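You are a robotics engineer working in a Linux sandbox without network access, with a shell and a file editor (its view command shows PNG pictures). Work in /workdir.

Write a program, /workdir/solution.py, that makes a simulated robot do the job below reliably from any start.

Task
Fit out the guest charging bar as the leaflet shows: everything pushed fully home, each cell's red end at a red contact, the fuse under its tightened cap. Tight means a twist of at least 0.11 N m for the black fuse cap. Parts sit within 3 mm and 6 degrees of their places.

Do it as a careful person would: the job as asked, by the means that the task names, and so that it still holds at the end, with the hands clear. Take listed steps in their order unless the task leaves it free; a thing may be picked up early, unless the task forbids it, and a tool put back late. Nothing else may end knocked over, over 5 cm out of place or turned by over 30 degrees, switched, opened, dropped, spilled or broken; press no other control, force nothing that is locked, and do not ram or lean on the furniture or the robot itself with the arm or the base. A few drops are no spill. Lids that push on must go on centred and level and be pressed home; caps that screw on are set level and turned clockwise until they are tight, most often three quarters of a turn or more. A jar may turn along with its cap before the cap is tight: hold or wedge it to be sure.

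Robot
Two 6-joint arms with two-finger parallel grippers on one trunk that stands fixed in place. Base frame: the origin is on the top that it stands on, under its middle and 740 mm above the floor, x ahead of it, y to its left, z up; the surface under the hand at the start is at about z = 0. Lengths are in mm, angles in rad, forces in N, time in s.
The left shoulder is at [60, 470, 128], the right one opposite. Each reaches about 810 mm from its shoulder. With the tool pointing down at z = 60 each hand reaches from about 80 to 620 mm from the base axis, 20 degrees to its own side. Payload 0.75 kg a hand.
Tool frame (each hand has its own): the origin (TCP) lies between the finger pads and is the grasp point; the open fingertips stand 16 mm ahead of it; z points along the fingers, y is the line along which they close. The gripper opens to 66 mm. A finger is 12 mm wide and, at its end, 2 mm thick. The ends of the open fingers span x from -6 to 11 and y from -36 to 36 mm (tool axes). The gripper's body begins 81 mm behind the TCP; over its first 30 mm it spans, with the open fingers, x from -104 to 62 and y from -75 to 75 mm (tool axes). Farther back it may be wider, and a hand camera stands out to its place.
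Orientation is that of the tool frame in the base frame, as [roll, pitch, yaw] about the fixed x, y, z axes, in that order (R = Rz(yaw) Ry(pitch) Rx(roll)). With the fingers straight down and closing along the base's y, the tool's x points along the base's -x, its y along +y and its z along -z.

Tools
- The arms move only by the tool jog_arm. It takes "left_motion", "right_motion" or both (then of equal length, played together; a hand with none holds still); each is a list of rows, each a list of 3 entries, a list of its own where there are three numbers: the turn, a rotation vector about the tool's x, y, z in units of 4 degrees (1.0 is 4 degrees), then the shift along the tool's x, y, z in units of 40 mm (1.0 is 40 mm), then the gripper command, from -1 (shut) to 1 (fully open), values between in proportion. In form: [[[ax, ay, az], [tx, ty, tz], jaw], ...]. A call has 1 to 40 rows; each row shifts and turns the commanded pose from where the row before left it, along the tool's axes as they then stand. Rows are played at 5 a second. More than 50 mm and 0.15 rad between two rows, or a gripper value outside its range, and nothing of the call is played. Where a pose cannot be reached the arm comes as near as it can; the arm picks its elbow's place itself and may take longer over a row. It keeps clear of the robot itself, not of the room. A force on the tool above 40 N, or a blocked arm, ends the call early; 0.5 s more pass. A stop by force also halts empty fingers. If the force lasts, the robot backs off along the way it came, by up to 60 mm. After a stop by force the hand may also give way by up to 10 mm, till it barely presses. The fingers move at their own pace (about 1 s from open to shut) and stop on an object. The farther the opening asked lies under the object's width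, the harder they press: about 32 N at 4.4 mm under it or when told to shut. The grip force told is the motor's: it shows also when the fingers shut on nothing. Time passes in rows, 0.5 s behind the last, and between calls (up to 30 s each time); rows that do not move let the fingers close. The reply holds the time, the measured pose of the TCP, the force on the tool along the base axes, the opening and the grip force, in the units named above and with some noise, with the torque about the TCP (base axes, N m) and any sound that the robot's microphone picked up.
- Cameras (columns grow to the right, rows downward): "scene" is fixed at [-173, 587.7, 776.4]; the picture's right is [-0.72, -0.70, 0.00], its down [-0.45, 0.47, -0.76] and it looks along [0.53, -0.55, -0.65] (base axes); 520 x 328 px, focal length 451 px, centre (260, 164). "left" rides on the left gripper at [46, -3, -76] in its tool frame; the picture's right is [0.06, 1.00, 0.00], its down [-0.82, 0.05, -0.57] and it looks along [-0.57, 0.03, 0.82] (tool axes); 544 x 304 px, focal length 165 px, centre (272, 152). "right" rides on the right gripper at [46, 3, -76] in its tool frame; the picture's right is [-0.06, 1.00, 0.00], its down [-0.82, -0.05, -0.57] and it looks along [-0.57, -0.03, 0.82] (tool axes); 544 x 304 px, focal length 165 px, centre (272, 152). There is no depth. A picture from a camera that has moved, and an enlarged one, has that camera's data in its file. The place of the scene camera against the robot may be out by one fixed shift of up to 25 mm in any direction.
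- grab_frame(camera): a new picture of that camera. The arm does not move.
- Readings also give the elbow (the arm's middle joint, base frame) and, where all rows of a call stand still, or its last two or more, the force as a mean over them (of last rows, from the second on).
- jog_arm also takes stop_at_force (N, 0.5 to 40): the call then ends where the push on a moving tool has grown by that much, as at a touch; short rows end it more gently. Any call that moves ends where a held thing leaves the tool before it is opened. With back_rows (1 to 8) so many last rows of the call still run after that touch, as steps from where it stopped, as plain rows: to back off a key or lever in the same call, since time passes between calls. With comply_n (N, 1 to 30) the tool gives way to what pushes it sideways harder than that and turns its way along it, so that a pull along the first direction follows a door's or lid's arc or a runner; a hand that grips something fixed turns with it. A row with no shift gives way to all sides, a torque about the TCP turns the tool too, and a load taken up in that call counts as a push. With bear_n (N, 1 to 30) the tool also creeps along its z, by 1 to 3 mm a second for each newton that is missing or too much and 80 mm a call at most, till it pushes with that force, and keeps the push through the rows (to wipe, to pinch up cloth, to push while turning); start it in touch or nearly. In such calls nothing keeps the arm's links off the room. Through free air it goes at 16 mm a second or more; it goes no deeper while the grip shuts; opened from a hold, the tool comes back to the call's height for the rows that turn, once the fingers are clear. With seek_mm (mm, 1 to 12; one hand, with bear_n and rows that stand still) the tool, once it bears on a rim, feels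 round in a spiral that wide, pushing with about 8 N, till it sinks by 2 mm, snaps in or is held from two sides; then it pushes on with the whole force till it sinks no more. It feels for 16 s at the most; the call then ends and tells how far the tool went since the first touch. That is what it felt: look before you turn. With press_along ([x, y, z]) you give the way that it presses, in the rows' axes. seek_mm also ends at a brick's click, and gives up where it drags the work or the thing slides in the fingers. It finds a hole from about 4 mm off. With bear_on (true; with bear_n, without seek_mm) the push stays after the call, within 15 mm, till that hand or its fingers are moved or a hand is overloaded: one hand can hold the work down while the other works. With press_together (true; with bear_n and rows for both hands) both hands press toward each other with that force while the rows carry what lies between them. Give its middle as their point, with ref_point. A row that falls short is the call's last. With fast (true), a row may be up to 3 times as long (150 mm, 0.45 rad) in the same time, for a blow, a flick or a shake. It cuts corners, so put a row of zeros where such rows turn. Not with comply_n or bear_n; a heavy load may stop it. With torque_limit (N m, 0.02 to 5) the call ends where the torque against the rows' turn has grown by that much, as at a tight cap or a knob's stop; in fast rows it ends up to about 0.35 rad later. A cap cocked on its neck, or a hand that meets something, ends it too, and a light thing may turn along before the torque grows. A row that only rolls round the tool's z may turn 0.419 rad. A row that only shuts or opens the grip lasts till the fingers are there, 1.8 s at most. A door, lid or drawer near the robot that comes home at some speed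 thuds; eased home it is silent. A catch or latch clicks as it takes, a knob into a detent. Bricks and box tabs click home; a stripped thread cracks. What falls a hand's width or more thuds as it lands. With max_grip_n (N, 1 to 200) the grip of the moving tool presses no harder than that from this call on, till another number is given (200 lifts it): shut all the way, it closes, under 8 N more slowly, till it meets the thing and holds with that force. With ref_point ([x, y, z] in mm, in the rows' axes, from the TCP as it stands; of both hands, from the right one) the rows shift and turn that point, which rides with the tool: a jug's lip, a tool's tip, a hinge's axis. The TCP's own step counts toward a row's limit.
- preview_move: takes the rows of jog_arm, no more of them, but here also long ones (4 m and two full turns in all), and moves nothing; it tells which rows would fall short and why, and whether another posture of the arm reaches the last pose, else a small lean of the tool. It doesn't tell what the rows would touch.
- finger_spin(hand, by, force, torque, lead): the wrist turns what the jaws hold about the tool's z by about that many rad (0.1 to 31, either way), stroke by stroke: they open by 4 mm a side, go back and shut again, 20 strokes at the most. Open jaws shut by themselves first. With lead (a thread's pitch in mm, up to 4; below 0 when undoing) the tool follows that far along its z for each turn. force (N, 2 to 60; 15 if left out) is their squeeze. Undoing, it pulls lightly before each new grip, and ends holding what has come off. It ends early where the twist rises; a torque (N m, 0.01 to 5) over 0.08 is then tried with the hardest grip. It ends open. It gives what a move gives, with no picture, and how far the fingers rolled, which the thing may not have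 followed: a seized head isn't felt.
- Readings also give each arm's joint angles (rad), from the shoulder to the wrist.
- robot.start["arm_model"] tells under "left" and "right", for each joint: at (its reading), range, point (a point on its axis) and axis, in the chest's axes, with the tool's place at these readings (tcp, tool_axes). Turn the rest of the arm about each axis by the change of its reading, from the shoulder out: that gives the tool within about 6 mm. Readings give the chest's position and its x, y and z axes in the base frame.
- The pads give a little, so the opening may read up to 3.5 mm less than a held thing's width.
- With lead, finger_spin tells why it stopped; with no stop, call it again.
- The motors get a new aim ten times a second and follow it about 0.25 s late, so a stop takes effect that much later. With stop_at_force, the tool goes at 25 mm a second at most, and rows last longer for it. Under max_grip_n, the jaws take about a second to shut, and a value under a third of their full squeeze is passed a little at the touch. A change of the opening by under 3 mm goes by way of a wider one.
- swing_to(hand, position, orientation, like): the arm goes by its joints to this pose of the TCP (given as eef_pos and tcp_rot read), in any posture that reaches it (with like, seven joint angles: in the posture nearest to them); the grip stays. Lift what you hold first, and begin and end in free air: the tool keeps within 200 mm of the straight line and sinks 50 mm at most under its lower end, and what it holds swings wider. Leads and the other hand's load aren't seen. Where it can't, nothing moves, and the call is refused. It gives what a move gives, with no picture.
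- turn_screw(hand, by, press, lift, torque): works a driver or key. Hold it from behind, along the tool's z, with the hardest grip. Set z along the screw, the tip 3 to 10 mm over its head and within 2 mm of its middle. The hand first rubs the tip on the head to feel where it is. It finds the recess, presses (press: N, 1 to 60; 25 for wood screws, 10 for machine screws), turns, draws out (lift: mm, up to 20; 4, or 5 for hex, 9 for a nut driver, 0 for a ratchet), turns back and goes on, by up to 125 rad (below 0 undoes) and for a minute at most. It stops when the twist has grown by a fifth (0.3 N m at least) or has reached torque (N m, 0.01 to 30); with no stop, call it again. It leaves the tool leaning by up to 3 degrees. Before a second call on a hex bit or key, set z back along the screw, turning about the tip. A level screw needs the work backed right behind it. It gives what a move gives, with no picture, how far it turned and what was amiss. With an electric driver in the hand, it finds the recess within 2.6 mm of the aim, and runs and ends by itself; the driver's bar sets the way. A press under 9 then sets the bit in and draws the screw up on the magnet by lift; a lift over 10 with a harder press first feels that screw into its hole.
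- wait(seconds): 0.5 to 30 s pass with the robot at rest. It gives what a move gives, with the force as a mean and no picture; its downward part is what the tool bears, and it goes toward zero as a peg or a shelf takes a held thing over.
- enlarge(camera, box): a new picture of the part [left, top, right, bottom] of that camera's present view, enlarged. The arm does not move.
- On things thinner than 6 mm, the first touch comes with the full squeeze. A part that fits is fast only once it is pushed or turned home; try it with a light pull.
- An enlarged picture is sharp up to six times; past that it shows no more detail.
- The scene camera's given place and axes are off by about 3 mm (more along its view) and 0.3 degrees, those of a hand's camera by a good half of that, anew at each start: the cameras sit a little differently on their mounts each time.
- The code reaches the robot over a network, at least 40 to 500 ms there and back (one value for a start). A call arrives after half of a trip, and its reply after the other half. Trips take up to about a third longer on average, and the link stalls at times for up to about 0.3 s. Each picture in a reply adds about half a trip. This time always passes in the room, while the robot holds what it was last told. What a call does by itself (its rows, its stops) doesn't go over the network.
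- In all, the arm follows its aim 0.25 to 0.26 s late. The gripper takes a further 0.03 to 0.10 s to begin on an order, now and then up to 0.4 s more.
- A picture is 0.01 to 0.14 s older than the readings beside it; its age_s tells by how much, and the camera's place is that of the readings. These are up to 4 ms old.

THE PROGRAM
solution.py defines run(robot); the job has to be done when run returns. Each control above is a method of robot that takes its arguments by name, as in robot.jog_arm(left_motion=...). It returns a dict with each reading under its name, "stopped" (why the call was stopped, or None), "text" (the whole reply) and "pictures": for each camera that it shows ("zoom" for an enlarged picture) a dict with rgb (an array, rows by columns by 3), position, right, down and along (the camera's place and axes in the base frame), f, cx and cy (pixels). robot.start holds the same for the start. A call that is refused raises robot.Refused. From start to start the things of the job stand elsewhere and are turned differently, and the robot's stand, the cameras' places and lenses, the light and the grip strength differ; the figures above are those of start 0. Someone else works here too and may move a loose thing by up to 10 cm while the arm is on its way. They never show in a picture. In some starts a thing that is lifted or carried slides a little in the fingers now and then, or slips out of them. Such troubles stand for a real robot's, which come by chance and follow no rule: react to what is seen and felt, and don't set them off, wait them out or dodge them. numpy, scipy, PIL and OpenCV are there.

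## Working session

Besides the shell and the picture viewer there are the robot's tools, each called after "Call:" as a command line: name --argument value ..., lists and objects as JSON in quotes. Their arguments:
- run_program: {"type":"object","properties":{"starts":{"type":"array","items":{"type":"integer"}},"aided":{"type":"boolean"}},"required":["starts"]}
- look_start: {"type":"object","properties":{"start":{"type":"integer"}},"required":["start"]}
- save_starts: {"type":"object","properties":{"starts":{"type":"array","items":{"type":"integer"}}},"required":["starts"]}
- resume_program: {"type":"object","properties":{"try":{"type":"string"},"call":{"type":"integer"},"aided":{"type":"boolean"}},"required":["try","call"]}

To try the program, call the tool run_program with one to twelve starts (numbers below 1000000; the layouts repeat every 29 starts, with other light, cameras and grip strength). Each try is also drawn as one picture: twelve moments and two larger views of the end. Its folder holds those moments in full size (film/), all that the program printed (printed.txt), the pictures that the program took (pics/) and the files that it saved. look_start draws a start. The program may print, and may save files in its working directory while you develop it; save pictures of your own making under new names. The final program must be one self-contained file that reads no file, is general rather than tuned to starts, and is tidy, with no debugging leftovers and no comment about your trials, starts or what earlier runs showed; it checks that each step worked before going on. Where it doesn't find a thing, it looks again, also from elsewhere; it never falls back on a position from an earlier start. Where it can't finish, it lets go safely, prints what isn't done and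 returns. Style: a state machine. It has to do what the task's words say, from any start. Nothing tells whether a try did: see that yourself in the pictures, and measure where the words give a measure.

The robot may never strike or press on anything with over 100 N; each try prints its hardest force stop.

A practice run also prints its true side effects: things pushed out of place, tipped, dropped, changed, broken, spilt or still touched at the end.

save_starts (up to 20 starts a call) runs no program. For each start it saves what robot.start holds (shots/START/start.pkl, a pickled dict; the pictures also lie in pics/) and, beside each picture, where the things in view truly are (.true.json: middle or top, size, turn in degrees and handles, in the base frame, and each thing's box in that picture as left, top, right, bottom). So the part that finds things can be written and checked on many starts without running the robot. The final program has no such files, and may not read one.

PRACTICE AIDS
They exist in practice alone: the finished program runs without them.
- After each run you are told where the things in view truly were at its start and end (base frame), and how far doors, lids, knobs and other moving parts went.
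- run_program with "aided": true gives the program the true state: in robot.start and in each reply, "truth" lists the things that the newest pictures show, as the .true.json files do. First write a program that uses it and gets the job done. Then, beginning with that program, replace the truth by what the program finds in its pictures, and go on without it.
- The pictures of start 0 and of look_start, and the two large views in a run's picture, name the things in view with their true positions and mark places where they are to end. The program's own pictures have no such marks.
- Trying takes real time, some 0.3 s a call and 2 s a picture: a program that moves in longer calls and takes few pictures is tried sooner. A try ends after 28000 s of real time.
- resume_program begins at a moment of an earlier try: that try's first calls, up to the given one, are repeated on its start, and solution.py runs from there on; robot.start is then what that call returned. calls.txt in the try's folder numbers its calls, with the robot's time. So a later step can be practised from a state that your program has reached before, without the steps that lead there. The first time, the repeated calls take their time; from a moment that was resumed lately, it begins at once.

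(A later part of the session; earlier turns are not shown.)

```bash
cd /workdir/dev; cat src/80_job.py
```

```text
# ---------------------------------------------------------------- the job

MOST_STEPS, MOST_SETBACKS, MOST_STOPOVERS = 700, 12, 8
TIGHT = 0.22    # N m at the wrist: the 0.11 asked for, the joint's friction, and a margin
SURVEY_SHIFTS = ((0, 0, 0), (45, 70, 0), (-45, -70, 0), (0, 100, -50), (0, -100, -50))


class State(enum.Enum):
    CALIBRATE = enum.auto()
    SURVEY = enum.auto()
    CHOOSE = enum.auto()
    LOCATE = enum.auto()
    SEARCH = enum.auto()
    PLAN = enum.auto()
    APPROACH = enum.auto()
    GRIP = enum.auto()
    CARRY = enum.auto()
    SET_DOWN = enum.auto()
    INSERT = enum.auto()
    PRESS = enum.auto()
    TIGHTEN = enum.auto()
    RELEASE = enum.auto()
    CHECK = enum.auto()
    INSPECT = enum.auto()
    RECOVER = enum.auto()
    FINISH = enum.auto()
    DONE = enum.auto()


class Job:
    """The state machine: each state is the method of its name, which returns the next state."""

    def __init__(self, robot):
        self.robot, self.scene = robot, Scene()
        self.rig = Rig(robot, self.scene)
        self.part = self.scene.parts[0]
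        self.arm = self.leg = self.hold = None
        self.base = None        # the pose of what the part goes into, as the working arm sees it
        self.views = []
        self.surveys = 0
        self.low = False        # whether the working hand is down among the things

    def run(self):
        state = State.CALIBRATE
        state = D.resume(self, state)  #D
        for step in itertools.count():
            if state is State.DONE:
                break
            if step > MOST_STEPS and state in (State.CHOOSE, State.LOCATE):
                state = State.FINISH
            D.state(state)  #D
            try:
                state = getattr(self, state.name.lower())()
            except Exception as trouble:
                if not isinstance(trouble, Setback): import traceback; D.log("CRASH", traceback.format_exc())  #D
                print(f"{self.part.name}, {state.name.lower()}: {trouble}"[:110])
                D.log("SETBACK", trouble)  #D
                self.part.setbacks += 1
                state = State.DONE if state is State.FINISH or self.part.setbacks > MOST_SETBACKS + 3 else State.RECOVER
            if D.clock > 1900 or D.n > 1000: D.log("OVERTIME"); break  #D
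        left = [part.name for part in self.scene.loose]
        print("Not done: " + ", ".join(left) if left else "The bar is fitted out.")

    # finding

    def calibrate(self):
        for arm in self.rig.arms:
            self.rig.park(arm)
        for arm in self.rig.arms:
            self.rig.calibrate(arm)
        self.scene.leaflets = [self.scene.bar @ pose((330, y, 0)) for y in range(-800, 801, 400)]
        return State.SURVEY

    def survey(self):
        scene = self.scene
        views = self.rig.survey(SURVEY_SHIFTS[self.surveys % len(SURVEY_SHIFTS)])
        self.surveys += 1
        loose = sorted(scene.loose, key=plainness)
        for part in loose:
            part.frame = None
        block = find_block(views, scene)
        scene.block, scene.clutter = scene.block if block is None else block, []
        scene.leaflets = find_leaflets(views, scene) or scene.leaflets
        if scene.block is None:
            raise Setback("the block is not to be seen")
        scene.clutter = find_clutter(views, scene)
        for part in loose:
            fit = find_part(part, views, scene)
            part.frame = fit.frame if fit.support * fit.belief > (0.15 if part is self.part and self.surveys > 1 else 0.25) else None
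            D.log("  found", part.name, ps(fit.frame), fit.support, fit.belief)  #D
        D.views("survey", views, *[(part, part.frame) for part in scene.parts])  #D
        return State.CHOOSE

    def choose(self):
        if not self.scene.loose:
            return State.INSPECT
        self.part = self.scene.loose[0]
        if self.part.frame is None:
            raise Setback("it is not to be seen")
        return State.LOCATE

    def locate(self):
        part, scene = self.part, self.scene
        core = apply(part.frame, 0.7 * part.shape.hull + 0.3 * part.shape.centre)
        self.views = self.rig.look_twice(part.middle, 170, part.shape.radius + 35, core, part)
        fits = [fit_part(part, self.views, [part.frame], scene, 7)] if self.views else [Fit(part.frame)]
        fits += [search_near(part, view, part.middle, 14, self.views, scene) for view in self.views]
        fit = max(fits, key=lambda fit: fit.evidence)
        D.log("  located", ps(fit.frame), np.array([f.support * f.belief for f in fits]), fit.belief, "moved", dg(gap(part.nearest_alike(fit.frame, part.frame), part.frame)))  #D
        D.views("locate", self.views, (part, fit.frame))  #D
        if fit.support * fit.belief < part.least_support - 0.015 * part.setbacks:
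            return State.SEARCH
        part.frame = fit.frame
        for other in scene.parts:
            if other is not part and not other.seated and other.frame is not None and norm(other.middle - part.middle) < 70:
                fit = fit_part(other, self.views, [other.frame], scene, 6)
                other.frame = fit.frame if fit.support * fit.belief > 0.4 else other.frame
        return State.PLAN

    def search(self):
        """Look around the place where the part was believed to be."""
        part, place = self.part, self.part.middle * (1, 1, 0) + 25 * EZ
        part.rule_out()
        views = self.rig.look_twice(place, 270, 135, place + circle(70, 0, count=12), part)
        fit = find_part(part, views, self.scene)
        D.log("  searched", ps(fit.frame), fit.support, fit.belief)  #D
        D.views("search", views, (part, fit.frame))  #D
        part.frame = fit.frame if fit.support * fit.belief > 0.25 else None
        raise Setback("it was not where it had been")

    def plan(self):
        """Plan the next carry. If no grip reaches the part, a neighbour is taken aside, or the fingers may nudge things."""
        part, scene, arms = self.part, self.scene, self.rig.arms
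        if part is not scene.loose[0]:
            self.leg = Planner(part, scene, arms).leg_aside() or Planner(part, scene, arms, 2.0).leg_aside()
        else:
            self.leg = Planner(part, scene, arms).first_leg()
            others = [other for other in scene.loose[1:] if other.frame is not None and not other.setbacks and other.stopovers < 2]
            ends = np.array([part.middle, scene.seat_of(part)[:3, 3]])
            for other in sorted(others, key=lambda other: norm(ends - other.middle).min())[:3] if self.leg is None else ():
                if Planner(part, scene, arms, without=other).first_leg():
                    self.part = other
                    return State.LOCATE
            self.leg = self.leg or Planner(part, scene, arms, 2.0 + 0.5 * min(part.setbacks, 4)).first_leg()
        if self.leg is None:
            if part.setbacks % 2:
                part.rule_out()
            raise Setback("no grip reaches it")
        self.arm = self.leg.arm
        D.log("  leg", self.arm.side, "w", self.leg.grip.width, "tilt", self.leg.grip.tilt / DEG, "tool", ps(self.part.frame @ self.leg.grip.tool), "goal", ps(self.leg.goal), self.leg.seats)  #D
        return State.APPROACH

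    # picking up

    def approach(self):
        """Come up to the grip in steps, and see after each that the part is still there."""
        arm, part, grip = self.arm, self.part, self.leg.grip
        others = self.scene.things(part, TRUNK)
        part.failures.append(part.frame @ grip.tool)
        arm.set_jaw(room_cost(part.frame @ grip.tool, grip.width, others, 4.0)[1])
        self.rig.travel(arm, route_to(arm, part.frame @ grip.tool @ pose(-BACK * EZ), self.scene.things()))
        for back, spread in ((BACK, 5.0), (36.0, 2.5)):
            if back < BACK:
                self.low = True
                unless_stopped(arm.glide(part.frame @ grip.tool @ pose(-back * EZ), 12))
            self.views.append(arm.photograph(part.middle + (part.shape.radius + 10) * sphere_points(30)))
            reaches = narrowing(spread, self.views[-1:], part.frame)
            fit = fit_shape(self.views, part.shape, part.frame, reaches, (part.frame, stiffness(spread, 0.05)), others, 1.2)
            here = fit_shape(self.views[-1:], part.shape, fit.frame, reaches[-1:], (fit.frame, stiffness(0.5, 0.01)), others)
            colour = colour_share(part, fit.frame, self.views[-1], others)
            D.log("  near", dg(gap(fit.frame, part.frame)), fit.support, here.support, here.length, colour)  #D
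            D.views("near", self.views[-1:], (part, fit.frame))  #D
            if here.length > 15 and (here.support < 0.2 or colour < 0.25):
                raise Setback("it is no longer there")
            part.frame = fit.frame
        return State.GRIP

    def grip(self):
        arm, part, grip = self.arm, self.part, self.leg.grip
        goal = part.frame @ grip.tool
        for back, tolerance in ((18, 1.5), (0, 0.8)):
            arm.settle(goal @ pose(-back * EZ), apply(goal, (10 - back) * EZ), tolerance, 3)
            miss = arm.miss(goal @ pose(-back * EZ), apply(goal, 10 * EZ))
            D.log("  miss", back, miss, arm.reply[arm.side + "_force"])  #D
            if norm(miss) > 3.5:
                raise Setback("the fingers met something")
        for squeeze, margin in ((8, 6), (200, 3)):
            arm.set_jaw(0, max_grip_n=squeeze)
            D.log("  opening", arm.opening, "of", grip.width, "miss", arm.miss(goal, goal[:3, 3]), arm.reply[arm.side + "_grip_force"])  #D
            if not max(grip.width - 5, 2.0) < arm.opening < grip.width + margin:
                arm.set_jaw(max(arm.opening, grip.width) + 8, max_grip_n=200)
                raise Setback("the fingers did not close on it as planned")
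        part.failures.pop()
        self.hold, self.base = Hold(arm, part, grip), self.scene.base_of(part)[1]
        arm.heard = part.sounds if self.entered else ""
        return State.PRESS if self.entered else State.CARRY

    def carry(self):
        arm, part, hold = self.arm, self.part, self.hold
        hold.check(arm.glide(shifted(arm.tool, LIFT * EZ), 7))
        if not self.leg.seats:
            return State.SET_DOWN
        self.bring(shifted(self.leg.goal, (part.entry + HOVER) * EZ))
        self.sight(4.0)
        tool = self.tool_at(0)
        room = clearance(apply(tool, np.vstack([both_fingers(FINGER_POINTS, arm.opening), BODY_POINTS])), self.scene.things(part))
        D.log("  room", room, "leeway", leeway(arm.joints_for(tool)), "support", hold.support)  #D
        if room < -1.0 or leeway(arm.joints_for(tool)) < -0.03 or hold.support < 0.15:
            raise Setback("it lies askew in the fingers")
        return State.INSERT

    def bring(self, frame):
        self.rig.travel(self.arm, route_to(self.arm, self.hold.tool_for(frame), self.scene.things(self.part), self.hold.load))
        self.hold.check()

    def set_down(self):
        arm, hold, goal = self.arm, self.hold, self.leg.goal
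        self.bring(shifted(goal, LIFT * EZ))
        view = arm.photograph(apply(hold.frame, self.part.shape.hull * 1.3))
        hold.sight(view, [])
        D.views("set", [view], (self.part, hold.frame))  #D
        for height, pace in ((8, 10), (-1, 3)):
            hold.check(arm.glide(hold.tool_for(shifted(goal, height * EZ)), pace))
        self.let_go()
        self.part.stopovers += 1
        return State.CHOOSE if self.part.setbacks < MOST_SETBACKS and self.part.stopovers < MOST_STOPOVERS else State.FINISH

    def let_go(self):
        arm, hold = self.arm, self.hold
        self.part.frame, self.hold = hold.frame, None
        arm.set_jaw(room_cost(arm.tool, max(hold.grip.width, arm.opening), self.scene.things(self.part), 4.0, 0)[1])
        self.back_off()

    def back_off(self):
        """Draw the hand back along the fingers, or upward where there is no room for that."""
        if self.low:
            arm, tool = self.arm, self.arm.tool
            behind = tool @ pose(-BACK * EZ)
            free = leeway(arm.joints_for(behind)) > -0.02 and clearance(apply(behind, BODY_POINTS), self.scene.things()) > 2
            self.low = False
            arm.glide(behind if free else shifted(tool, LIFT * EZ), 11)

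    # seating

    @property
    def seat(self):
        return self.part.nearest_alike(self.base @ self.part.seat, self.hold.frame)

    @property
    def offset(self):
        """Where the held part's leading end is against its place in the seat."""
        end = min(self.part.shape.low[2], 0) * EZ * (self.part.fitting is not CLIP)
        return apply(self.hold.frame, end) - apply(self.seat, end)

    @property
    def entered(self):
        return norm(self.offset[:2]) < 5 and -6 < self.offset[2] < self.part.entry - self.part.fitting.depth \
            and angle_between(self.hold.frame, self.seat) < 0.3

    @property
    def snapped(self):
        return self.arm.heard.rfind("snap") > self.arm.heard.rfind("pop")

    def tool_at(self, height, aside=(0, 0)):
        return self.hold.tool_for(shifted(self.seat, np.r_[aside, height]))

    def sight(self, spread):
        """See the held part and what it goes into in one picture."""
        part, hold, shape = self.part, self.hold, self.scene.base_of(self.part)[0]
        view = self.arm.photograph(np.vstack([apply(hold.frame, part.shape.hull), self.seat[:3, 3] + box(64, 64, 1)]))
        others = self.scene.things(part, part.host, BAR, TRUNK)
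        hold.sight(view, others + [(shape, self.base)])
        self.base = see_base(part, view, self.base, hold.frame, self.scene, spread)
        D.log("  offset", self.offset, dg(gap(hold.frame, self.seat))[3:])  #D
        D.views("sight", [view], (part, hold.frame), (part.host or "bar", self.base))  #D

    def insert(self):
        """Lower the part lightly on its opening, and again a little aside, till it sinks in."""
        arm, part, aim = self.arm, self.part, Aim(self.part.play, self.arm.tool[:3, 1])
        for _ in range(14):
            self.hold.check(arm.glide(self.tool_at(part.entry + 7)))
            self.sight(2.0)
            aside = aim.best()
            mouth = self.seat[:3, 3] + np.r_[aside, 2.5]
            arm.settle(self.tool_at(part.entry + 2.5, aside), mouth, 0.3 + 0.35 * part.play, 3)
            before = self.offset
            for depth in (7, 10):
                self.hold.check(arm.glide(self.tool_at(part.entry - depth, aside), 3, (-2 * EZ, mouth)))
                D.log("  peck", aside, before, self.offset, "IN" if self.entered else "out", arm.reply[arm.side + "_force"])  #D
                if self.entered or self.offset[2] > part.entry - 1.5:
                    break
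            if self.entered and self.truly_entered():
                return State.PRESS
            aim.missed(aside, before[:2], self.offset[:2])
        part.failures.append(self.tool_at(0))
        raise Setback("it does not go in")

    def truly_entered(self):
        """A part may have slid in the fingers instead. Unless it sank deep with little force, it is looked at."""
        part, light = self.part, self.arm.bearing < 13.5
        if part.fitting is DROP or light and self.offset[2] < part.entry - 4.5:
            return light
        self.sight(2.0)
        return self.entered

    def press(self):
        """Set the part straight and push it home, harder each time, and once more after it has snapped."""
        arm, part = self.arm, self.part
        if angle_between(self.hold.frame, self.seat) > 2.5 * DEG:
            arm.glide(self.tool_at(self.offset[2]), 3, (-2 * EZ, self.seat[:3, 3]))
            D.log("  straightened", self.offset, dg(gap(self.hold.frame, self.seat))[3:], arm.reply[arm.side + "_force"])  #D
        for force in part.fitting.forces[1 if self.snapped and part.doubts else 0:]:
            self.push(force, 0.5)
            if self.snapped or not self.entered:
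                break
        if self.snapped and self.entered:
            force = min(force + 5, part.fitting.last)
            self.push(force, 0.5)
        for _ in range(3):
            if part.fitting is DROP and self.offset[2] > 1.5 and arm.bearing < 14:
                self.push(force, 1.0)
        arm.glide(self.centred(), 3, (-np.clip(force - arm.bearing + 5, 1, force) * EZ, self.seat[:3, 3]))
        D.log("  eased", self.offset, arm.reply[arm.side + "_force"])  #D
        if part.fitting.snaps and not self.snapped:
            self.sight(2.0)
            if not self.entered:
                raise Setback("it has slid off its seat")
        return State.TIGHTEN if part.fitting is SCREW else State.RELEASE

    def centred(self):
        """The tool's pose; as a USB plug leans with the hand, for that one it is shifted back over the port."""
        drift = (self.arm.tool - self.tool_at(0))[:3, 3] * (1, 1, 0) * (self.part.fitting is USB)
        return shifted(self.arm.tool, -np.clip(drift, -3.5, 3.5))

    def push(self, force, share):
        """Bear down on the part while going that share of what is left of its way."""
        self.hold.check()
        self.arm.glide(shifted(self.centred(), -max(share * self.offset[2], 0.5) * EZ), 3, (-force * EZ, self.seat[:3, 3]), rest=2)
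        D.log("  press", force, self.offset, dg(gap(self.hold.frame, self.seat))[3:], self.arm.reply[self.arm.side + "_force"])  #D

    def tighten(self):
        """Run the cap down in strokes with a grip light enough to slip, and try it with a firm one where it stops."""
        arm, part, tight = self.arm, self.part, False
        part.frame, self.hold = self.seat, None
        for stroke in range(8):
            arm.set_jaw(35)
            arm.roll(-2.75 - arm.joints[5])
            over = pose(apply(part.frame, (27 - min(stroke, 3)) * EZ), axes_from(-part.frame[:3, 2], arm.tool[:3, 1]))
            arm.settle(over, over[:3, 3], 0.7, 3)
            arm.set_jaw(0, max_grip_n=12)
            arm.glide(shifted(arm.tool, -1.5 * EZ), 3, (-2 * EZ, over[:3, 3]))
            D.log("  shut", arm.miss(over, over[:3, 3]), arm.opening, arm.twist, arm.reply[arm.side + "_force"])  #D
            stopped = arm.roll(4.9, torque_limit=0.07)
            D.log("  stroke", arm.miss(over, over[:3, 3]), arm.joints[5], arm.twist, arm.opening)  #D
            tight = (stopped or stroke > 3) and self.twist_tight()
            if tight or arm.opening < 15:
                break
        arm.set_jaw(36, max_grip_n=200)
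        self.back_off()
        if not tight:
            raise Setback("it does not get tight")
        return State.CHECK

    def twist_tight(self):
        """Twist in small steps with the full grip. Returns whether the cap has borne the torque."""
        arm, twists = self.arm, []
        arm.set_jaw(0, max_grip_n=200)
        while len(twists) < 20 and arm.joints[5] < HIGHEST[5]:
            arm.roll(0.04)
            twists.append(arm.twist)
            D.log("  twist", arm.twist, arm.joints[5], arm.opening)  #D
            if sum(twists[-3:]) / 3 > TIGHT:
                return True
        return False

    def release(self):
        self.let_go()
        return State.CHECK

    def seen_home(self, part, view, rise=2.0):
        """Whether a view shows the part in its seat, no higher than by rise. Its pose is set to what is seen."""
        scene, (shape, known) = self.scene, self.scene.base_of(part)
        base = see_base(part, view, known, scene.seat_of(part), scene, 5.0)
        seat = part.nearest_alike(base @ part.seat, part.frame)
        others = scene.things(part, part.host, BAR, TRUNK) + [(shape, base)]
        fit = best_fit([view], part.shape, [seat, shifted(seat, 4 * EZ)], 3, (seat, stiffness((0.8, 0.8, 4), 0.06)), others)
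        middle = pose(part.shape.centre)
        off = gap(part.nearest_alike(fit.frame, seat) @ middle, seat @ middle) / (1 + min(0.2 * part.doubts, 0.5))
        colour = colour_share(part, fit.frame, view, others)
        D.log("  check", part.name, dg(off), fit.support, fit.length, colour, "of", rise)  #D
        D.views("check", [view], (part, fit.frame), (part.host or "bar", base))  #D
        home = fit.support > 0.3 and colour > 0.3 and norm(off[:2]) < 2.0 and off[2] < rise and norm(off[3:]) < 4 * DEG
        part.frame = scene.seat_of(part) if home else known @ inv(base) @ fit.frame
        return home

    def about_seat(self, part):
        seat = self.scene.seat_of(part)
        return np.vstack([apply(seat, part.shape.hull * 1.2), seat[:3, 3] + box(90, 90, 1)])

    def confirm_home(self, part, rise=2.0):
        """Measure the part from one side, and if need be from another."""
        seat = self.scene.seat_of(part)[:3, 3]
        dislike = 4 * self.rig.hidden(seat, 170, seat + lathe([(10, 2), (10, 12)], count=6), part) + 6 * VIEW_WAYS[:, 2]
        for _ in range(2):
            view = self.rig.look_at(seat, 170, self.about_seat(part), dislike)[1]
            if view:
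                if self.seen_home(part, view, rise):
                    return
                dislike += 4 * ramp(VIEW_WAYS @ unit(view.camera[:3, 3] - seat), 0.3, 0.9)
        self.part, part.seated = part, False
        part.doubts += 1
        raise Setback("it is not home")

    def check(self):
        """A part that has not snapped, or does not look right from where the hand is, is measured from the side."""
        part, snapped = self.part, self.snapped
        part.sounds = self.arm.heard
        if not (snapped and self.seen_home(part, self.arm.photograph(self.about_seat(part)))):
            self.confirm_home(part, 1.3 if part.fitting.snaps and not snapped else 2.0)
        part.seated = True
        return State.CHOOSE

    def inspect(self):
        """See that everything that shows is still in its seat."""
        targets = apply(self.scene.bar, [(0, y, 60) for y in (130, -40, -205)])
        for k, target in enumerate(targets):
            parts = [part for part in self.scene.parts[1:] if norm(targets - part.middle).argmin() == k]
            points = np.vstack([self.about_seat(part) for part in parts])
            view = self.rig.look_at(target, 220, points, 5 * norm(VIEW_WAYS - unit((-1, 0, 1.5))), 1.0)[1]
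            for part in parts:
                if not (view and self.seen_home(part, view)):
                    self.confirm_home(part)
        return State.FINISH

    # when things go wrong

    def recover(self):
        arm, part, hold = self.arm, self.part, self.hold
        if hold and not hold.lost and not self.entered:
            if part.setbacks <= MOST_SETBACKS:
                arm.glide(shifted(arm.tool, 25 * EZ))
                for goal in itertools.islice(places_to_leave(part, self.scene, arm, hold.frame, hold.inside, hold.grip.width), 12):
                    if route_to(arm, hold.tool_for(shifted(goal, LIFT * EZ)), self.scene.things(part), hold.load):
                        self.leg = Leg(arm, hold.grip, goal, False)
                        return State.SET_DOWN
            self.lower()
        if hold:
            self.let_go()
        self.back_off()
        if part.setbacks >= MOST_SETBACKS:
            return State.FINISH
        if not self.scene.leaflets:
            return State.CALIBRATE
        return State.SURVEY if part.frame is None else State.CHOOSE

    def lower(self):
        """Take the held part straight down as far as there is room."""
        arm, things = self.arm, self.scene.things(self.part)
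        points = apply(arm.tool, np.vstack([self.hold.load, both_fingers(FINGER_POINTS, arm.opening), BODY_POINTS]))
        depth = next(depth for depth in itertools.count(0, 2) if clearance(points - depth * EZ, things) < 2)
        arm.glide(shifted(arm.tool, -depth * EZ), 5)

    def finish(self):
        for arm in self.rig.arms:
            self.rig.park(arm)
        return State.DONE


def run(robot):
    robot = D.begin(robot); D.job = Job(robot); D.job.run(); return  #D
    Job(robot).run()
```

```bash
cd /workdir/dev; cat src/70_plan.py; cat src/25_things.py
```

```text
# ---------------------------------------------------------------- planning

BACK, LIFT, HOVER = 80.0, 45.0, 30.0
VIEW_WAYS = np.array([EZ] + [turn(EZ * bearing * DEG) @ turn(EY * slant * DEG) @ EZ
                             for slant in (10, 20, 30, 42, 55) for bearing in range(0, 360, 30)])


def route_to(arm, goal, things, load=None, margin=20.0):
    """Joint angles that lead to a pose clear of the things, or None. The load is points in the tool's frame."""
    points = np.vstack([both_fingers(FINGER_POINTS[::2], arm.opening), BODY_POINTS] + ([] if load is None else [load]))
    stops = [arm.joints, arm.joints_for(goal)]
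    ends = [arm.tool_at(joints) for joints in stops]
    rooms = [clearance(apply(tool, points), things) for tool in ends]
    for tool, joints in zip(ends, list(stops)):
        inward = unit((arm.shoulder - apply(tool, -HAND * EZ)) * (1, 1, 0))
        for height in (50, 110, 180, 250):
            trials = arm.joints_for(np.array([shifted(tool, height * EZ + inward * pull) for pull in range(0, 300, 10)]))
            stops.append(np.clip(trials[np.argmax(trials[:, 2] > min(joints[2], 0.6) - 0.01)], LOWEST, HIGHEST))
        stops.append(np.r_[arm.joints_for(pose((270, arm.sign * max(arm.sign * tool[1, 3], 60), 260), DOWN))[:5], joints[5]])

    def span(first, second):
        return np.abs(stops[second] - stops[first]) @ (500, 400, 250, 150, 150, 80)

    def clear(first, second):
        for joints in np.linspace(stops[first], stops[second], int(span(first, second) / 25) + 2)[1:]:
            tool = arm.tool_at(joints)
            needed = min([margin] + [room - 2 + 0.1 * norm((tool - end)[:3, 3]) for room, end in zip(rooms, ends)])
            if clearance(apply(tool, points), things) < needed:
                return False
        return True

    queue, reached = [(0.0, [0])], set()
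    while queue:
        length, path = heapq.heappop(queue)
        last = path[-1]
        if last not in reached and (last == 0 or clear(*path[-2:])):
            if last == 1:
                return [stops[k] for k in path[1:]]
            reached.add(last)
            for k in set(range(len(stops))) - reached:
                heapq.heappush(queue, (length + span(last, k) + span(k, 1) - span(last, 1) + 30, path + [k]))
    return route_to(arm, goal, things, load, margin / 2) if margin > 5 else None


def viewpoints(arm, target, distance):
    """Poses of the tool, by way and roll, from which its camera sees a point clear of the fingers."""
    eyes = np.array([pose(target + distance * way, axes_from(-way, EY)) for way in VIEW_WAYS])
    rolls = np.array([spin(roll * DEG) for roll in range(0, 360, 30)])
    sight = pose(arm.mount[:3, 3], turn(EY * -9 * DEG))
    return eyes[:, None] @ rolls @ inv(sight)


def reach_cost(arm, tools, lift=LIFT, back=BACK):
    """How awkward it is for an arm to be at these poses, over them and behind them; infinite out of reach."""
    raised = tools.copy()
    raised[..., 2, 3] += lift
    least = np.min([leeway(arm.joints_for(poses)) for poses in (tools, raised, tools @ pose(-back * EZ))], axis=0)
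    return np.where(least > 0.04, 1.5 * ramp(least, 0.3, 0.04) ** 2, np.inf)


def room_cost(tool, width, things, give=0.0, back=BACK):
    """How cramped the hand is as it comes to a grip or leaves it, and how wide it should open for that.

    The fingers may nudge things by as much as is given."""
    body = clearance(apply(tool, np.vstack([BODY_POINTS, BODY_POINTS[::3] - back * EZ])), things)
    best = (np.inf, min(width + 6, OPEN))
    if body < 5 - give:
        return best
    for opening in sorted({min(width + extra, OPEN) for extra in (16, 10, 6)}, reverse=True):
        points = both_fingers(FINGER_POINTS, opening)
        path = np.vstack([points, both_fingers(FINGER_TIP, width + 2), both_fingers(FINGER_TIP, (width + opening) / 2)]
                         + [both_fingers(FINGER_TIP, opening) - step * EZ for step in (8, 16, 26, 38)])
        path = apply(tool, path)
        room = clearance(path, things, 5)
        if room > -0.5 - give and path[:, 2].min() > -0.5:
            best = min(best, (3 * (max(4.5 - room, 0) / 5) ** 2 + 0.8 * ramp(opening - width, 16, 6) ** 2, opening))
        if room > 4.5 or room < -8 - give:
            break
    return best[0] + 1.5 * ramp(body, 20, 5) ** 2, best[1]


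def seating_cost(part, grip, tool):
    """How poorly a grip, with the tool so posed at the seat, serves to seat the part."""
    slant = np.arccos(np.clip(-tool[2, 2], -1, 1))
    if not grip.seats or slant > part.fitting.slant * DEG:
        return np.inf
    if part.fitting is CLIP:
        return (slant / (30 * DEG)) ** 2 + 20 * abs(tool[2, 1])
    return ((grip.tilt - part.best_tilt) / (45 * DEG)) ** 2 + 2.5 * (part.fitting is USB and slant > 65 * DEG)


def resting_places(part, scene, ups, present):
    """Poses other than the present one, with one of these ways up, in which a part can be set on the free table, and their cost."""
    things, places = scene.things(part, BAR, TRUNK), []
    for y in (-250, -170, -80, 80, 170, 250):
        spot = np.array([scene.bar[0, 3] - 112, y, 0])
        if clearance(spot + lathe([(20, 13), (50, 13)], count=12), things) > 12:
            for up, yaw in itertools.product(ups, range(0, 360, 30)):
                frame = spin(yaw * DEG) @ pose(axes=turn_between(up, EZ)) @ pose(-part.shape.centre)
                frame = shifted(frame, spot - apply(frame, part.shape.points)[:, 2].min() * EZ)
                if norm(gap(part.nearest_alike(frame, present), present) * np.repeat([1, 60], 3)) > 40:
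                    places.append((frame, 4.0 if up[2] > 0.9 and part.fitting is not SCREW else 2.5))
    return places


def places_to_leave(part, scene, arm, frame, inside, width):
    """Poses on the table, the best first, for a part at this pose that lies so in an arm's hand."""
    places = resting_places(part, scene, part.rests + [frame[2, :3], -inside[2, :3]], frame)
    if places:
        frames = np.array([part.nearest_alike(place, pose(axes=DOWN) @ inside) if not part.folds and abs(place[2, 2]) < 0.5 else place
                           for place, _ in places])
        tools, things = frames @ inv(inside), scene.things(part)
        steady = np.array([max(abs(place[2, :3] @ up) for up in part.rests) > 0.98 for place in frames])
        costs = reach_cost(arm, tools) + [toll for _, toll in places] + 2.0 * ~steady + norm((frames - frame)[:, :3, 3]) / 300
        yield from (frames[k] for k in np.argsort(costs) if costs[k] < np.inf and room_cost(tools[k], width, things)[0] < np.inf)


@dataclass
class Leg:
    """One carry: by which arm and grip, and to which pose of the part."""
    arm: Arm
    grip: Grip
    goal: np.ndarray
    seats: bool


class Planner:
    """Finds the cheapest way to a part's seat, if need be with the part set down and gripped anew on the way."""

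    def __init__(self, part, scene, arms, give=0.0, without=None):
        self.part, self.scene, self.arms, self.give, self.things = part, scene, arms, give, scene.things(part, without)
        self.tools = np.array([grip.tool for grip in part.grips])
        self.alike = np.unique([self.kind_of(grip) for grip in part.grips], axis=0, return_inverse=True)[1].ravel()
        self.frames, self.tolls, self.backs, self.costs, self.checked = [], [], [], [], set()

    def kind_of(self, grip):
        """What is the same for grips that the part's symmetry turns into each other."""
        level = grip.tool[:, 1 if abs(grip.tool[2, 1]) < 0.5 else 2]
        bearing = complex(*level[:2]) ** self.part.folds
        return np.round(np.r_[grip.tool[2], grip.width, bearing.real, bearing.imag] + 1e-4, 2) + 0.0

    def awkwardness(self, tools, height, lift=LIFT, back=BACK):
        """For each arm the cost of these poses of the tool, at which the hand must keep a height over the table."""
        slant = np.arccos(np.clip(-tools[:, 2, 2], -1, 1))
        usable = ((tools[:, 2, :3] @ BODY_POINTS.T).min(1) + tools[:, 2, 3] > height) & (slant < 85 * DEG)
        costs = np.full((len(self.arms), len(tools)), np.inf)
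        if usable.any():
            costs[:, usable] = [reach_cost(arm, tools[usable], lift, back) for arm in self.arms]
        for failed in self.part.failures:
            costs += 1.5 * ramp(angle_between(tools, failed), 50 * DEG, 0) * (norm(tools[:, :3, 3] - failed[:3, 3]) < 30)
        return costs + 0.4 * (slant / (45 * DEG)) ** 2

    def add_place(self, frame, toll, height, lift=LIFT, back=BACK):
        self.frames.append(frame)
        self.tolls.append(toll)
        self.backs.append(back)
        self.costs.append(self.awkwardness(frame @ self.tools, height, lift, back) + [grip.cost / 2 for grip in self.part.grips])

    def check(self, place, k):
        """Add the cost of the room that a grip has at a place. Returns whether that was known already."""
        if (place, k) in self.checked:
            return True
        self.checked.add((place, k))
        grip, give = self.part.grips[k], self.give if place < 2 else 0.0
        self.costs[place][:, k] += room_cost(self.frames[place] @ grip.tool, grip.width, self.things, give, self.backs[place])[0]
        return False

    def cheapest(self):
        """The cost and the carries, as (arm, place, grip, place, grip), of the way from place 0 to place 1."""
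        order = np.argsort(self.alike, kind="stable")
        firsts = np.searchsorted(self.alike[order], np.arange(self.alike.max() + 1))
        kinds = np.minimum.reduceat(np.array(self.costs)[..., order], firsts, axis=2).reshape(len(self.frames), -1)
        onward, stops = [kinds[1]], []
        for _ in range(3):
            stops.append(kinds + ((kinds + onward[-1]).min(1) + self.tolls)[:, None])
            onward.append(np.minimum(kinds[1], stops[-1].min(0)))
        place, carries = 0, []
        total = (kinds[0] + onward[-1]).min()
        while place != 1 and total < np.inf:
            rest = onward.pop()
            choice = (kinds[place] + rest).argmin()
            goal = 1 if rest[choice] == kinds[1, choice] else stops[len(onward) - 1][:, choice].argmin()
            side, kind = divmod(choice, len(firsts))
            taken, left = (np.where(self.alike == kind, self.costs[end][side], np.inf).argmin() for end in (place, goal))
            carries.append((side, place, taken, goal, left))
            place = goal
        return total, carries

    def solve(self):
        while True:
            total, carries = self.cheapest()
            if all([self.check(*end) for carry in carries for end in (carry[1:3], carry[3:5])]):
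                return total, carries

    def first_leg(self):
        part, seat = self.part, self.scene.seat_of(self.part)
        self.add_place(part.frame, np.inf, 5)
        self.add_place(seat, np.inf, 5, part.entry + HOVER, 0)
        self.costs[1] += [seating_cost(part, grip, seat @ grip.tool) for grip in part.grips]
        total, carries = self.solve()
        if total > 4:
            for place in (0, 1):
                for k in np.flatnonzero(self.costs[place].min(0) < np.inf):
                    self.check(place, k)
            for frame, toll in resting_places(part, self.scene, part.rests + [part.frame[2, :3]] * (part.stopovers > 0), part.frame):
                self.add_place(frame, toll, 9)
            total, carries = self.solve()
        if not carries:
            return self.leg_aside() if self.costs[0].min() > 2.5 or part.stopovers <= part.setbacks else None
        side, _, taken, goal, left = carries[0]
        return Leg(self.arms[side], part.grips[taken], self.frames[goal] @ self.tools[left] @ inv(self.tools[taken]), goal == 1)

    def leg_aside(self):
        """A carry to the free table, for which the grip may be askew."""
        part = self.part
        grips = [variant for grip in part.grips if (part.frame @ grip.tool)[2, 2] < -0.45 for variant in grip.variants()]
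        tools = part.frame @ np.array([grip.tool for grip in grips]).reshape(-1, 4, 4)
        costs = self.awkwardness(tools, 5) + [grip.cost / 2 for grip in grips]
        queue = [(costs[side, k], False, side, k) for side, k in np.argwhere(costs < np.inf)]
        heapq.heapify(queue)
        while queue:
            cost, checked, side, k = heapq.heappop(queue)
            if checked:
                for goal in places_to_leave(part, self.scene, self.arms[side], part.frame, inv(grips[k].tool), grips[k].width):
                    return Leg(self.arms[side], grips[k], goal, False)
            elif (room := room_cost(tools[k], grips[k].width, self.things, self.give)[0]) < np.inf:
                heapq.heappush(queue, (cost + room, True, side, k))
        return None


# ---------------------------------------------------------------- the things
# A part's frame has its origin where it is seated, z up and x along the line of its pins.

PLATE_TOP, PITCH, HOLDER_Y, HOLDER_TOP = 40.0, 88.0, -240.0, 47.2
BLOCK_TOP = 24.0
ALONG_X, ALONG_Y = turn(EY * 90 * DEG), turn(EX * 90 * DEG)

FINGER = Shape([
    Solid(np.vstack([rectangle(11.5, 2, 16, 2.75, 1), [[20, 4.5, -38], [20, 19, -38]], rectangle(45, 16.5, -55, -2.5, 14.75)])),
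    Solid(np.array([[x, y, z] for y in (4.5, 23)
                    for x, z in ((19, -39), (27, -44), (31, -53), (24, -62), (24, -81), (-25, -81), (-25, -55))]))])
FINGER_MIRRORED = Shape([Solid(solid.points * (1, -1, 1)) for solid in FINGER.solids])


def fingers(tool, opening):
    """The two fingers as (shape, pose)."""
    return [(FINGER, tool @ pose(EY * opening / 2)), (FINGER_MIRRORED, tool @ pose(-EY * opening / 2))]


def bar_shape():
    """The bar, from the table under its middle socket, with y away from the fuse holder."""
    sockets = PITCH * np.arange(-2, 3)
    solids = [Solid(box(83.6, (y - 41.65, y + 41.65), (PLATE_TOP - 3.6, PLATE_TOP), 1.8), "white", 1.0, LIGHT_INSIDE)
              for y in sockets]
    solids += [Solid(box(90, (-277, 222), (0, PLATE_TOP - 4)), weight=0),
               Solid(lathe([(7.3, PLATE_TOP - 4), (7.3, HOLDER_TOP - 0.1)], y=HOLDER_Y), weight=0),
               Solid(box(24, (-299, 244), (0, 7)), weight=0), Solid(box((45, 75), (-266, -246), (0, 22)), weight=0)]
    marks = [Mark(circle(24.66, PLATE_TOP, y=y, count=72), (EZ,), DARK_LINE, 1.5) for y in sockets]
    marks += [Mark(circle(2.65, PLATE_TOP, y=y + pin), (EZ,), DARK_INSIDE, 2.0) for y in sockets for pin in (-9.5, 9.5)]
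    return Shape(solids, marks + [Mark(circle(7.55, HOLDER_TOP, y=HOLDER_Y), (EZ,), LIGHT_INSIDE, 2.0)])


def round_pins():
    return [Solid(lathe([(2, 0), (2, -17), (1.4, -18.5), (0.3, -19)], x=x, count=12), weight=0.5) for x in (-9.5, 9.5)]


def usb_plug():
    return [Solid(box(12, 4.5, (-9, 0)))]


def usb_charger_shape(colour):
    port = Mark(rectangle(14.1, 6.4, 40), (EZ,), LIGHT_LINE, 2.0) if colour == "black" \
        else Mark(rectangle(13.3, 5.7, 40), (EZ,), DARK_INSIDE, 2.0)
    return Shape([Solid(box(38, 26, (0, 40), 4), colour)] + round_pins(), [port])


def adaptor_shape():
    slots = [Mark(rectangle(3.4, 8.5, 28, x=x), (EZ,), LIGHT_LINE, 1.5) for x in (-6.35, 6.35)]
    return Shape([Solid(box(38, 36, (0, 28), 4), "red")] + round_pins(), slots)


def flat_pin_shape():
    pins = [Solid(box((x - 0.75, x + 0.75), 6.3, (-16, 0)), weight=0.5) for x in (-6.35, 6.35)]
    return Shape([Solid(box(28, 28, (0, 30), 4), "blue")] + pins, [Mark(rectangle(12.2, 5, 30), (EZ,), DARK_INSIDE, 2.0)])


def blank_shape():
    return Shape([Solid(lathe([(18, 0), (18, 2.5)]), "green"), Solid(box(26, 5, (0.5, 19), 2), "green")] + round_pins(),
                 [rim(18, 2.5, weight=0.4)])


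def cell_charger_shape():
    solids = [Solid(box(62, 50, (0, 24), 3.2), "grey")] + round_pins()
    for y in (-12.5, 12.5):
        solids += [Solid(box((26.3, 29.1), (y - 6, y + 6), (24, 37.6)), "red", 1.5),
                   Solid(box((-29.1, -26.3), (y - 6, y + 6), (24, 37.6)), weight=0.5)]
        for xs in ((14.3, 20.2), (-20.2, -14.3)):
            solids += [Solid(box(xs, (y + near, y + far), (24, top)), "black", 0.7, DARK_INSIDE)
                       for near, far, top in ((7.65, 10.1, 33), (-10.1, -7.65, 33), (-10.1, 10.1, 26))]
    return Shape(solids)


def night_light_shape():
    bulb = lathe([(7, 20), (12.6, 27.6), (14, 36), (9.8, 45.7), (3.9, 49.6), (0.2, 50)])
    return Shape([Solid(bulb, "yellow"), Solid(box(20, 12, (0, 20), 2), "white")] + usb_plug())


def fan_shape():
    marks = [rim(21, 6 * side, side, 0.5, ALONG_Y) for side in (-1, 1)]
    marks += [Mark(circle(18.8, 6 * side) @ ALONG_Y.T, (ALONG_Y @ EZ * side,), STEP, 0.4) for side in (-1, 1)]
    for mark in marks:
        mark.points = mark.points + 49.2 * EZ
    head = lathe([(21, -6), (21, 6)]) @ ALONG_Y.T + 49.2 * EZ
    return Shape([Solid(head, "teal"), Solid(box(20, 12, (0, 29.7), 2), "teal")] + usb_plug(), marks)


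def cell_shape():
    """A cell from its middle, with z toward the red end."""
    return Shape([Solid(lathe([(7, -24.9), (7.18, -24.7), (7.18, 14.2)]), "purple"),
                  Solid(lathe([(7.18, 14.2), (7.18, 23.85), (7, 24.05)]), "red"), Solid(lathe([(3.1, 24), (3.1, 25.25)]), weight=0)],
                 [Mark(circle(5.75, -25.25), (-EZ,), STEP, 1.5), Mark(circle(3.1, 25.25), (EZ,))])


def cap_shape():
    return Shape([Solid(lathe([(11.85, 0), (11.85, 22)]), "black"), Solid(lathe([(11.5, 22), (11, 26)]), "black")],
                 [rim(11, 26, weight=0.3), Mark(circle(8, 0), (-EZ,), DARK_INSIDE)])


def fuse_shape():
    bands = [Mark(circle(3.15, z), (circle(1, 0),)) for z in (6.3, 25.7)]
    return Shape([Solid(lathe([(3.1, 0), (3.1, 32)]))], [rim(3.1, 32, weight=0.5), rim(3.1, 0, -1, 0.5)] + bands)


def leaflet_shape():
    face = np.array([(-97, 210, 1), (-97, -210, 1), (53, -210, 265), (53, 210, 265)], float)
    outward = unit(np.cross(face[1] - face[0], face[2] - face[1]))
    return Shape([Solid(np.vstack([face - 0.3 * outward, [(97, 210, 0), (97, -210, 0)]]), weight=0)],
                 [Mark(face, (outward,), LIGHT_INSIDE)])


def block_shape():
    """The block in which parts are kept, with the cradles for the cells."""
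    cradles = [Solid(box((x + 7.65 * side, x + 10.4 * side), (y - 3, y + 3), (BLOCK_TOP, 35)), weight=0)
               for x, y, side in itertools.product((12, 50), (-162.3, -127.7), (-1, 1))]
    return Shape([Solid(box(136, 450, (3, BLOCK_TOP)), "wood"), Solid(box(136, 450, (0, 3)), weight=0)] + cradles)


BAR, BLOCK, LEAFLET = bar_shape(), block_shape(), leaflet_shape()
TRUNK = Shape([Solid(lathe([(radius, 0), (radius, top)], count=8)) for radius, top in ((56, 45), (45, 95), (28, 600))])
```

```bash
cd /workdir/dev; cat src/75_rig.py; cat show.py; ls ../runs/025_start65 ../runs/025_start65/pics | head -30; sed -n 420,447p ../runs/025_start65/calls.txt | cut -c1-250
```

```text
# ---------------------------------------------------------------- moving and looking

class Setback(Exception):
    """A step did not work."""


def unless_stopped(stopped):
    if stopped:
        raise Setback(str(stopped))


class Rig:
    """The two arms in the scene; one works while the other is parked."""

    def __init__(self, robot, scene):
        self.arms = [Arm(robot, "left"), Arm(robot, "right")]
        self.scene, self.sightings = scene, []

    def other(self, arm):
        return self.arms[arm is self.arms[0]]

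    def home(self, arm):
        return pose((230, arm.sign * 480, 260), DOWN)

    def parked(self, arm):
        return norm(arm.tool[:3, 3] - self.home(arm)[:3, 3]) < 60

    def park(self, arm):
        if not self.parked(arm):
            arm.swing(route_to(arm, self.home(arm), self.scene.things()) or [arm.joints_for(self.home(arm))])

    def travel(self, arm, route):
        if route is None:
            raise Setback("there is no clear way")
        self.park(self.other(arm))
        unless_stopped(arm.swing(route))

    def look_at(self, target, distance, points, dislike, upright=0.0):
        """Photograph the points along the least disliked of the VIEW_WAYS to the target that a camera can take."""
        things, options = self.scene.things(), []
        for arm in self.arms:
            tools = viewpoints(arm, target, distance)
            costs = (dislike[:, None] + upright * (1 - (tools @ arm.mount)[..., 1, 0])).ravel()
            tools = tools.reshape(-1, 4, 4)
            joints = arm.joints_for(tools)
            costs += 0.15 * np.abs(joints - arm.joints).sum(1) + 0.3 * self.parked(arm)
            options += [(costs[k], arm, tools[k]) for k in np.flatnonzero(leeway(joints) > 0.08)]
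        for _, arm, tool in sorted(options, key=lambda option: option[0]):
            if clearance(apply(tool, np.vstack([both_fingers(FINGER_POINTS, OPEN), BODY_POINTS])), things) > 22:
                route = route_to(arm, tool, things)
                if route:
                    arm.jaw = 1.0
                    self.travel(arm, route)
                    return arm, arm.photograph(points)
        return None, None

    def hidden(self, target, distance, points, without):
        """For each of the VIEW_WAYS to a target, the share of the points that other things hide."""
        things = self.scene.things(without)
        return np.array([1 - in_sight(target + distance * way, points, things).mean() for way in VIEW_WAYS])

    def look_twice(self, target, distance, radius, points, without):
        """Views of a place from two sides, from which as few of the points as possible are hidden."""
        hidden, views = self.hidden(target, distance, points, without), []
        for apart, strictness in ((15 * DEG, 1.5), (45 * DEG, 6)):
            angles = np.arccos(np.clip(VIEW_WAYS @ (unit(views[0].camera[:3, 3] - target) if views else EZ), -1, 1))
            view = self.look_at(target, distance, target + radius * sphere_points(30), 4 * hidden + strictness * (angles - apart) ** 2)[1]
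            views += [view] if view else []
        return views

    def sight_bar(self, arm, view, reaches):
        """Add what a view shows of the bar to the calibration."""
        bar = self.scene.bar
        fit = None if bar is None else fit_shape([view], BAR, bar, reaches, None, self.scene.things(BAR, TRUNK, LEAFLET))
        if reaches[0] > 10 and (fit is None or fit.support < 0.62):
            found = find_bar(view)
            fit = found if found and (fit is None or found.frame[:3, 1] @ bar[:3, 1] > 0 and found.support > fit.support) else fit
        if fit is None or fit.support < 0.5 or fit.length < 600:
            return None
        self.sightings.append(Sighting.of(arm, view, fit))
        bar = pose(fit.frame[:3, 3] * (1, 1, 0), axes_from(EZ, fit.frame[:3, 1])) if bar is None else bar
        self.scene.bar = calibrate(self.arms, self.sightings, bar, 100.0)
        return fit

    def calibrate(self, arm):
        """Find the arm's fingertips in its camera, and its joints' offsets and the colour white on the bar."""
        good = 0
        for x, y, z, yaw in ((240, 130, 270, 0), (300, 190, 230, -75), (330, 100, 200, 50),
                             (260, 20, 250, 0), (200, 60, 280, -20), (340, 260, 260, -30)):
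            self.travel(arm, [arm.joints_for(pose((x, arm.sign * y, z), turn(EZ * arm.sign * yaw * DEG) @ DOWN))])
            if arm.mount is arm.told_mount:
                tips = fit_fingertips(arm, [arm.photograph(apply(arm.tool, box(20, 84, (-8, 20)))).picture])
                arm.mount = inv(tips.frame) @ arm.told_mount if tips.support > 0.4 else arm.mount
                D.log("tips", ps(tips.frame), tips.support)  #D
            bar = self.scene.bar
            view = arm.photograph(box((150, 380), (-380, 380), 80) if bar is None else apply(bar, box(160, (-290, 260), (30, 40))))
            fit = self.sight_bar(arm, view, (25, 16, 12, 9, 6, 4, 2.5, 1.5))
            D.log("bar", fit and fit.support, ps(self.scene.bar), arm.offsets / DEG)  #D
            if fit:
                plates = apply(fit.frame, np.vstack([rectangle(64, 64, PLATE_TOP, y=k * PITCH) for k in range(-2, 3)]))
                pixels = view.project(plates[view.shows(plates)])[0]
                arm.white = np.percentile(view.sample(pixels[None])[0] * view.white, 75, axis=0)
                good += 1
            if good == 3:
                return
        if good < 2:
            raise Setback("the bar is not to be seen")

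    def survey(self, shift):
        """Views of the whole work place from above, from stations shifted by so much."""
        shots = []
        for side, (x, y) in itertools.product((-1, 1), ((-60, 100), (-60, 300), (95, 300), (95, 100), (250, 100), (250, 300))):
            target = apply(self.scene.bar, (x, side * y - 10, 20)) + shift
            arm, view = self.look_at(target, 310, target + box(200, 420, 0), 6 * norm(VIEW_WAYS[:, :2]), 3.0)
            if view:
                shots.append((arm, arm.joints, view))
                self.sight_bar(arm, view, (6, 4, 2.5, 1.5))
        for arm, joints, view in shots:
            view.camera = arm.tool_at(joints) @ arm.mount
        return [view for _, _, view in shots]


class Hold:
    """A part in a hand."""

    def __init__(self, arm, part, grip):
        self.arm, self.part, self.grip = arm, part, grip
        self.pads = np.array([PAD_X, 0, 11])
        off = gap(inv(arm.tool) @ part.frame @ grip.tool @ pose(self.pads), pose(self.pads))
        self.inside = nudged(pose(self.pads), off * (1, 0, 1, 0, 1, 0)) @ pose(-self.pads) @ inv(grip.tool)
        self.support = self.best_support = 0.0

    @property
    def frame(self):
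        return self.arm.tool @ self.inside

    @property
    def lost(self):
        return self.arm.opening < 2.0

    @property
    def load(self):
        return apply(self.inside, self.part.shape.hull)

    def tool_for(self, frame):
        return frame @ inv(self.inside)

    def check(self, stopped=None):
        if self.lost:
            raise Setback("it slipped out of the fingers")
        unless_stopped(stopped)

    def sight(self, view, others):
        """See anew how the part lies between the pads; search widely unless it is just as it was."""
        tool, shape = self.arm.tool, self.part.shape

        def fitted(guesses, slide, swing, tries):
            doubt = stiffness((slide, 0.5, slide), (0.02, swing, 0.02), tool[:3, :3], apply(tool, self.pads) - self.frame[:3, 3])
            return best_fit([view], shape, guesses, min(slide * 1.5, 4), (self.frame, doubt), others, tries=tries)

        fit = fitted([self.frame], 1.5, 0.004, 0 if self.support else 3)
        if fit.support < 0.9 * self.best_support or not self.support:
            slides = [np.r_[down * -tool[2, :3] * (1, 0, 1), 0, swing * DEG, 0]
                      for down, swing in itertools.product((0, 5, -5), (0, 10, -10, 22, -22))]
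            slid = fitted([tool @ nudged(pose(self.pads), slide) @ pose(-self.pads) @ self.inside for slide in slides], 4.0, 0.2, 6)
            D.log("  slid", dg(gap(inv(tool) @ slid.frame, self.inside)), slid.evidence / fit.evidence)  #D
            fit = slid if slid.evidence > 1.15 * max(fit.evidence, 0) else fit
        D.log("  in hand", dg(gap(inv(tool) @ fit.frame, self.inside)), fit.support, fit.length)  #D
        self.inside, self.support = inv(tool) @ fit.frame, fit.support
        self.best_support = max(self.best_support, fit.support)


class Aim:
    """Where a seat's opening may be, sideways from where it is seen, given the places at which it was not.

    A part lies less surely along the pads than across them."""

    def __init__(self, play, closing):
        self.play = play
        steps = np.linspace(-1, 1, 41) * (2 + 3 * play)
        self.places = np.array(list(itertools.product(steps, repeat=2)))
        across = self.places @ unit(closing[:2])
        along = (norm(self.places) ** 2 - across ** 2) / (1 + 0.5 * play) ** 2
        self.odds = (1 + (across ** 2 + along) / (0.6 + 0.4 * play) ** 2) ** -2

    def catch(self, offsets):
        return ramp(norm(self.places - offsets[..., None, :]), self.play + 0.4, self.play - 0.3)

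    def missed(self, *offsets):
        self.odds *= (1 - 0.5 * self.catch(np.array(offsets))).prod(0)

    def best(self):
        return self.places[(self.catch(self.places) @ self.odds).argmax()]


"""show.py start cols scale sel...   sel = call number | a-b | tag ; draws logged views with their fits"""
from dv import *
s=sys.argv[1]; cols=int(sys.argv[2]); scale=float(sys.argv[3]); P=Scene().parts; ims=[]
for sel in sys.argv[4:]:
    if sel.startswith('@'): s=sel[1:]; continue
    raw=sel.endswith('r') and sel[0].isdigit(); sel=sel[:-1] if raw else sel
    for x in puts(s):
        if x[1]!='views': continue
        n,_,tag,vs,items=x
        if (sel[0].isdigit() and int(sel.split('-')[0])<=n<=int(sel.split('-')[-1])) or sel==tag or sel==f'{tag}{items[0][0]}':
            it=[(BAR if k=='bar' else P[k].shape,T) for k,T in items if T is not None]
            for v in mkviews(s,vs):
                ot=[(it[0][0],shifted(it[0][1],unit(it[0][1][:3,3]-v.camera[:3,3])*8))] if len(it)==2 else []
                ims.append(draw(v,[] if raw else it,scale,text=f'{s} {v.picture["n"]} {tag}',others=ot))
sheet(ims,cols); print(len(ims))
../runs/025_start65:
calls.txt
film
film.png
log.txt
pics
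printed.txt
rec.pkl
solution.py

../runs/025_start65/pics:
000_left.json
000_left.png
000_right.json
000_right.png
000_scene.json
000_scene.png
005_zoom.json
005_zoom.png
006_zoom.json
006_zoom.png
008_zoom.json
008_zoom.png
011_zoom.json
011_zoom.png
015_zoom.json
015_zoom.png
016_zoom.json
016_zoom.png
018_zoom.json
420 824.0 s enlarge
421 831.7 s jog_arm
422 833.2 s jog_arm
423 833.4 s enlarge
424 835.2 s jog_arm
425 835.4 s enlarge
426 837.2 s jog_arm
427 838.9 s jog_arm
428 841.4 s jog_arm
429 842.6 s jog_arm
430 845.3 s jog_arm
431 846.5 s jog_arm
432 846.7 s enlarge
433 849.1 s jog_arm
434 849.2 s enlarge
435 856.9 s jog_arm
436 863.4 s jog_arm
437 863.5 s enlarge
438 865.6 s jog_arm
439 865.7 s enlarge
440 867.5 s jog_arm
441 869.2 s jog_arm
442 870.5 s jog_arm
443 871.7 s jog_arm
444 873.4 s jog_arm
445 874.7 s jog_arm
446 877.3 s jog_arm
447 878.7 s jog_arm
```

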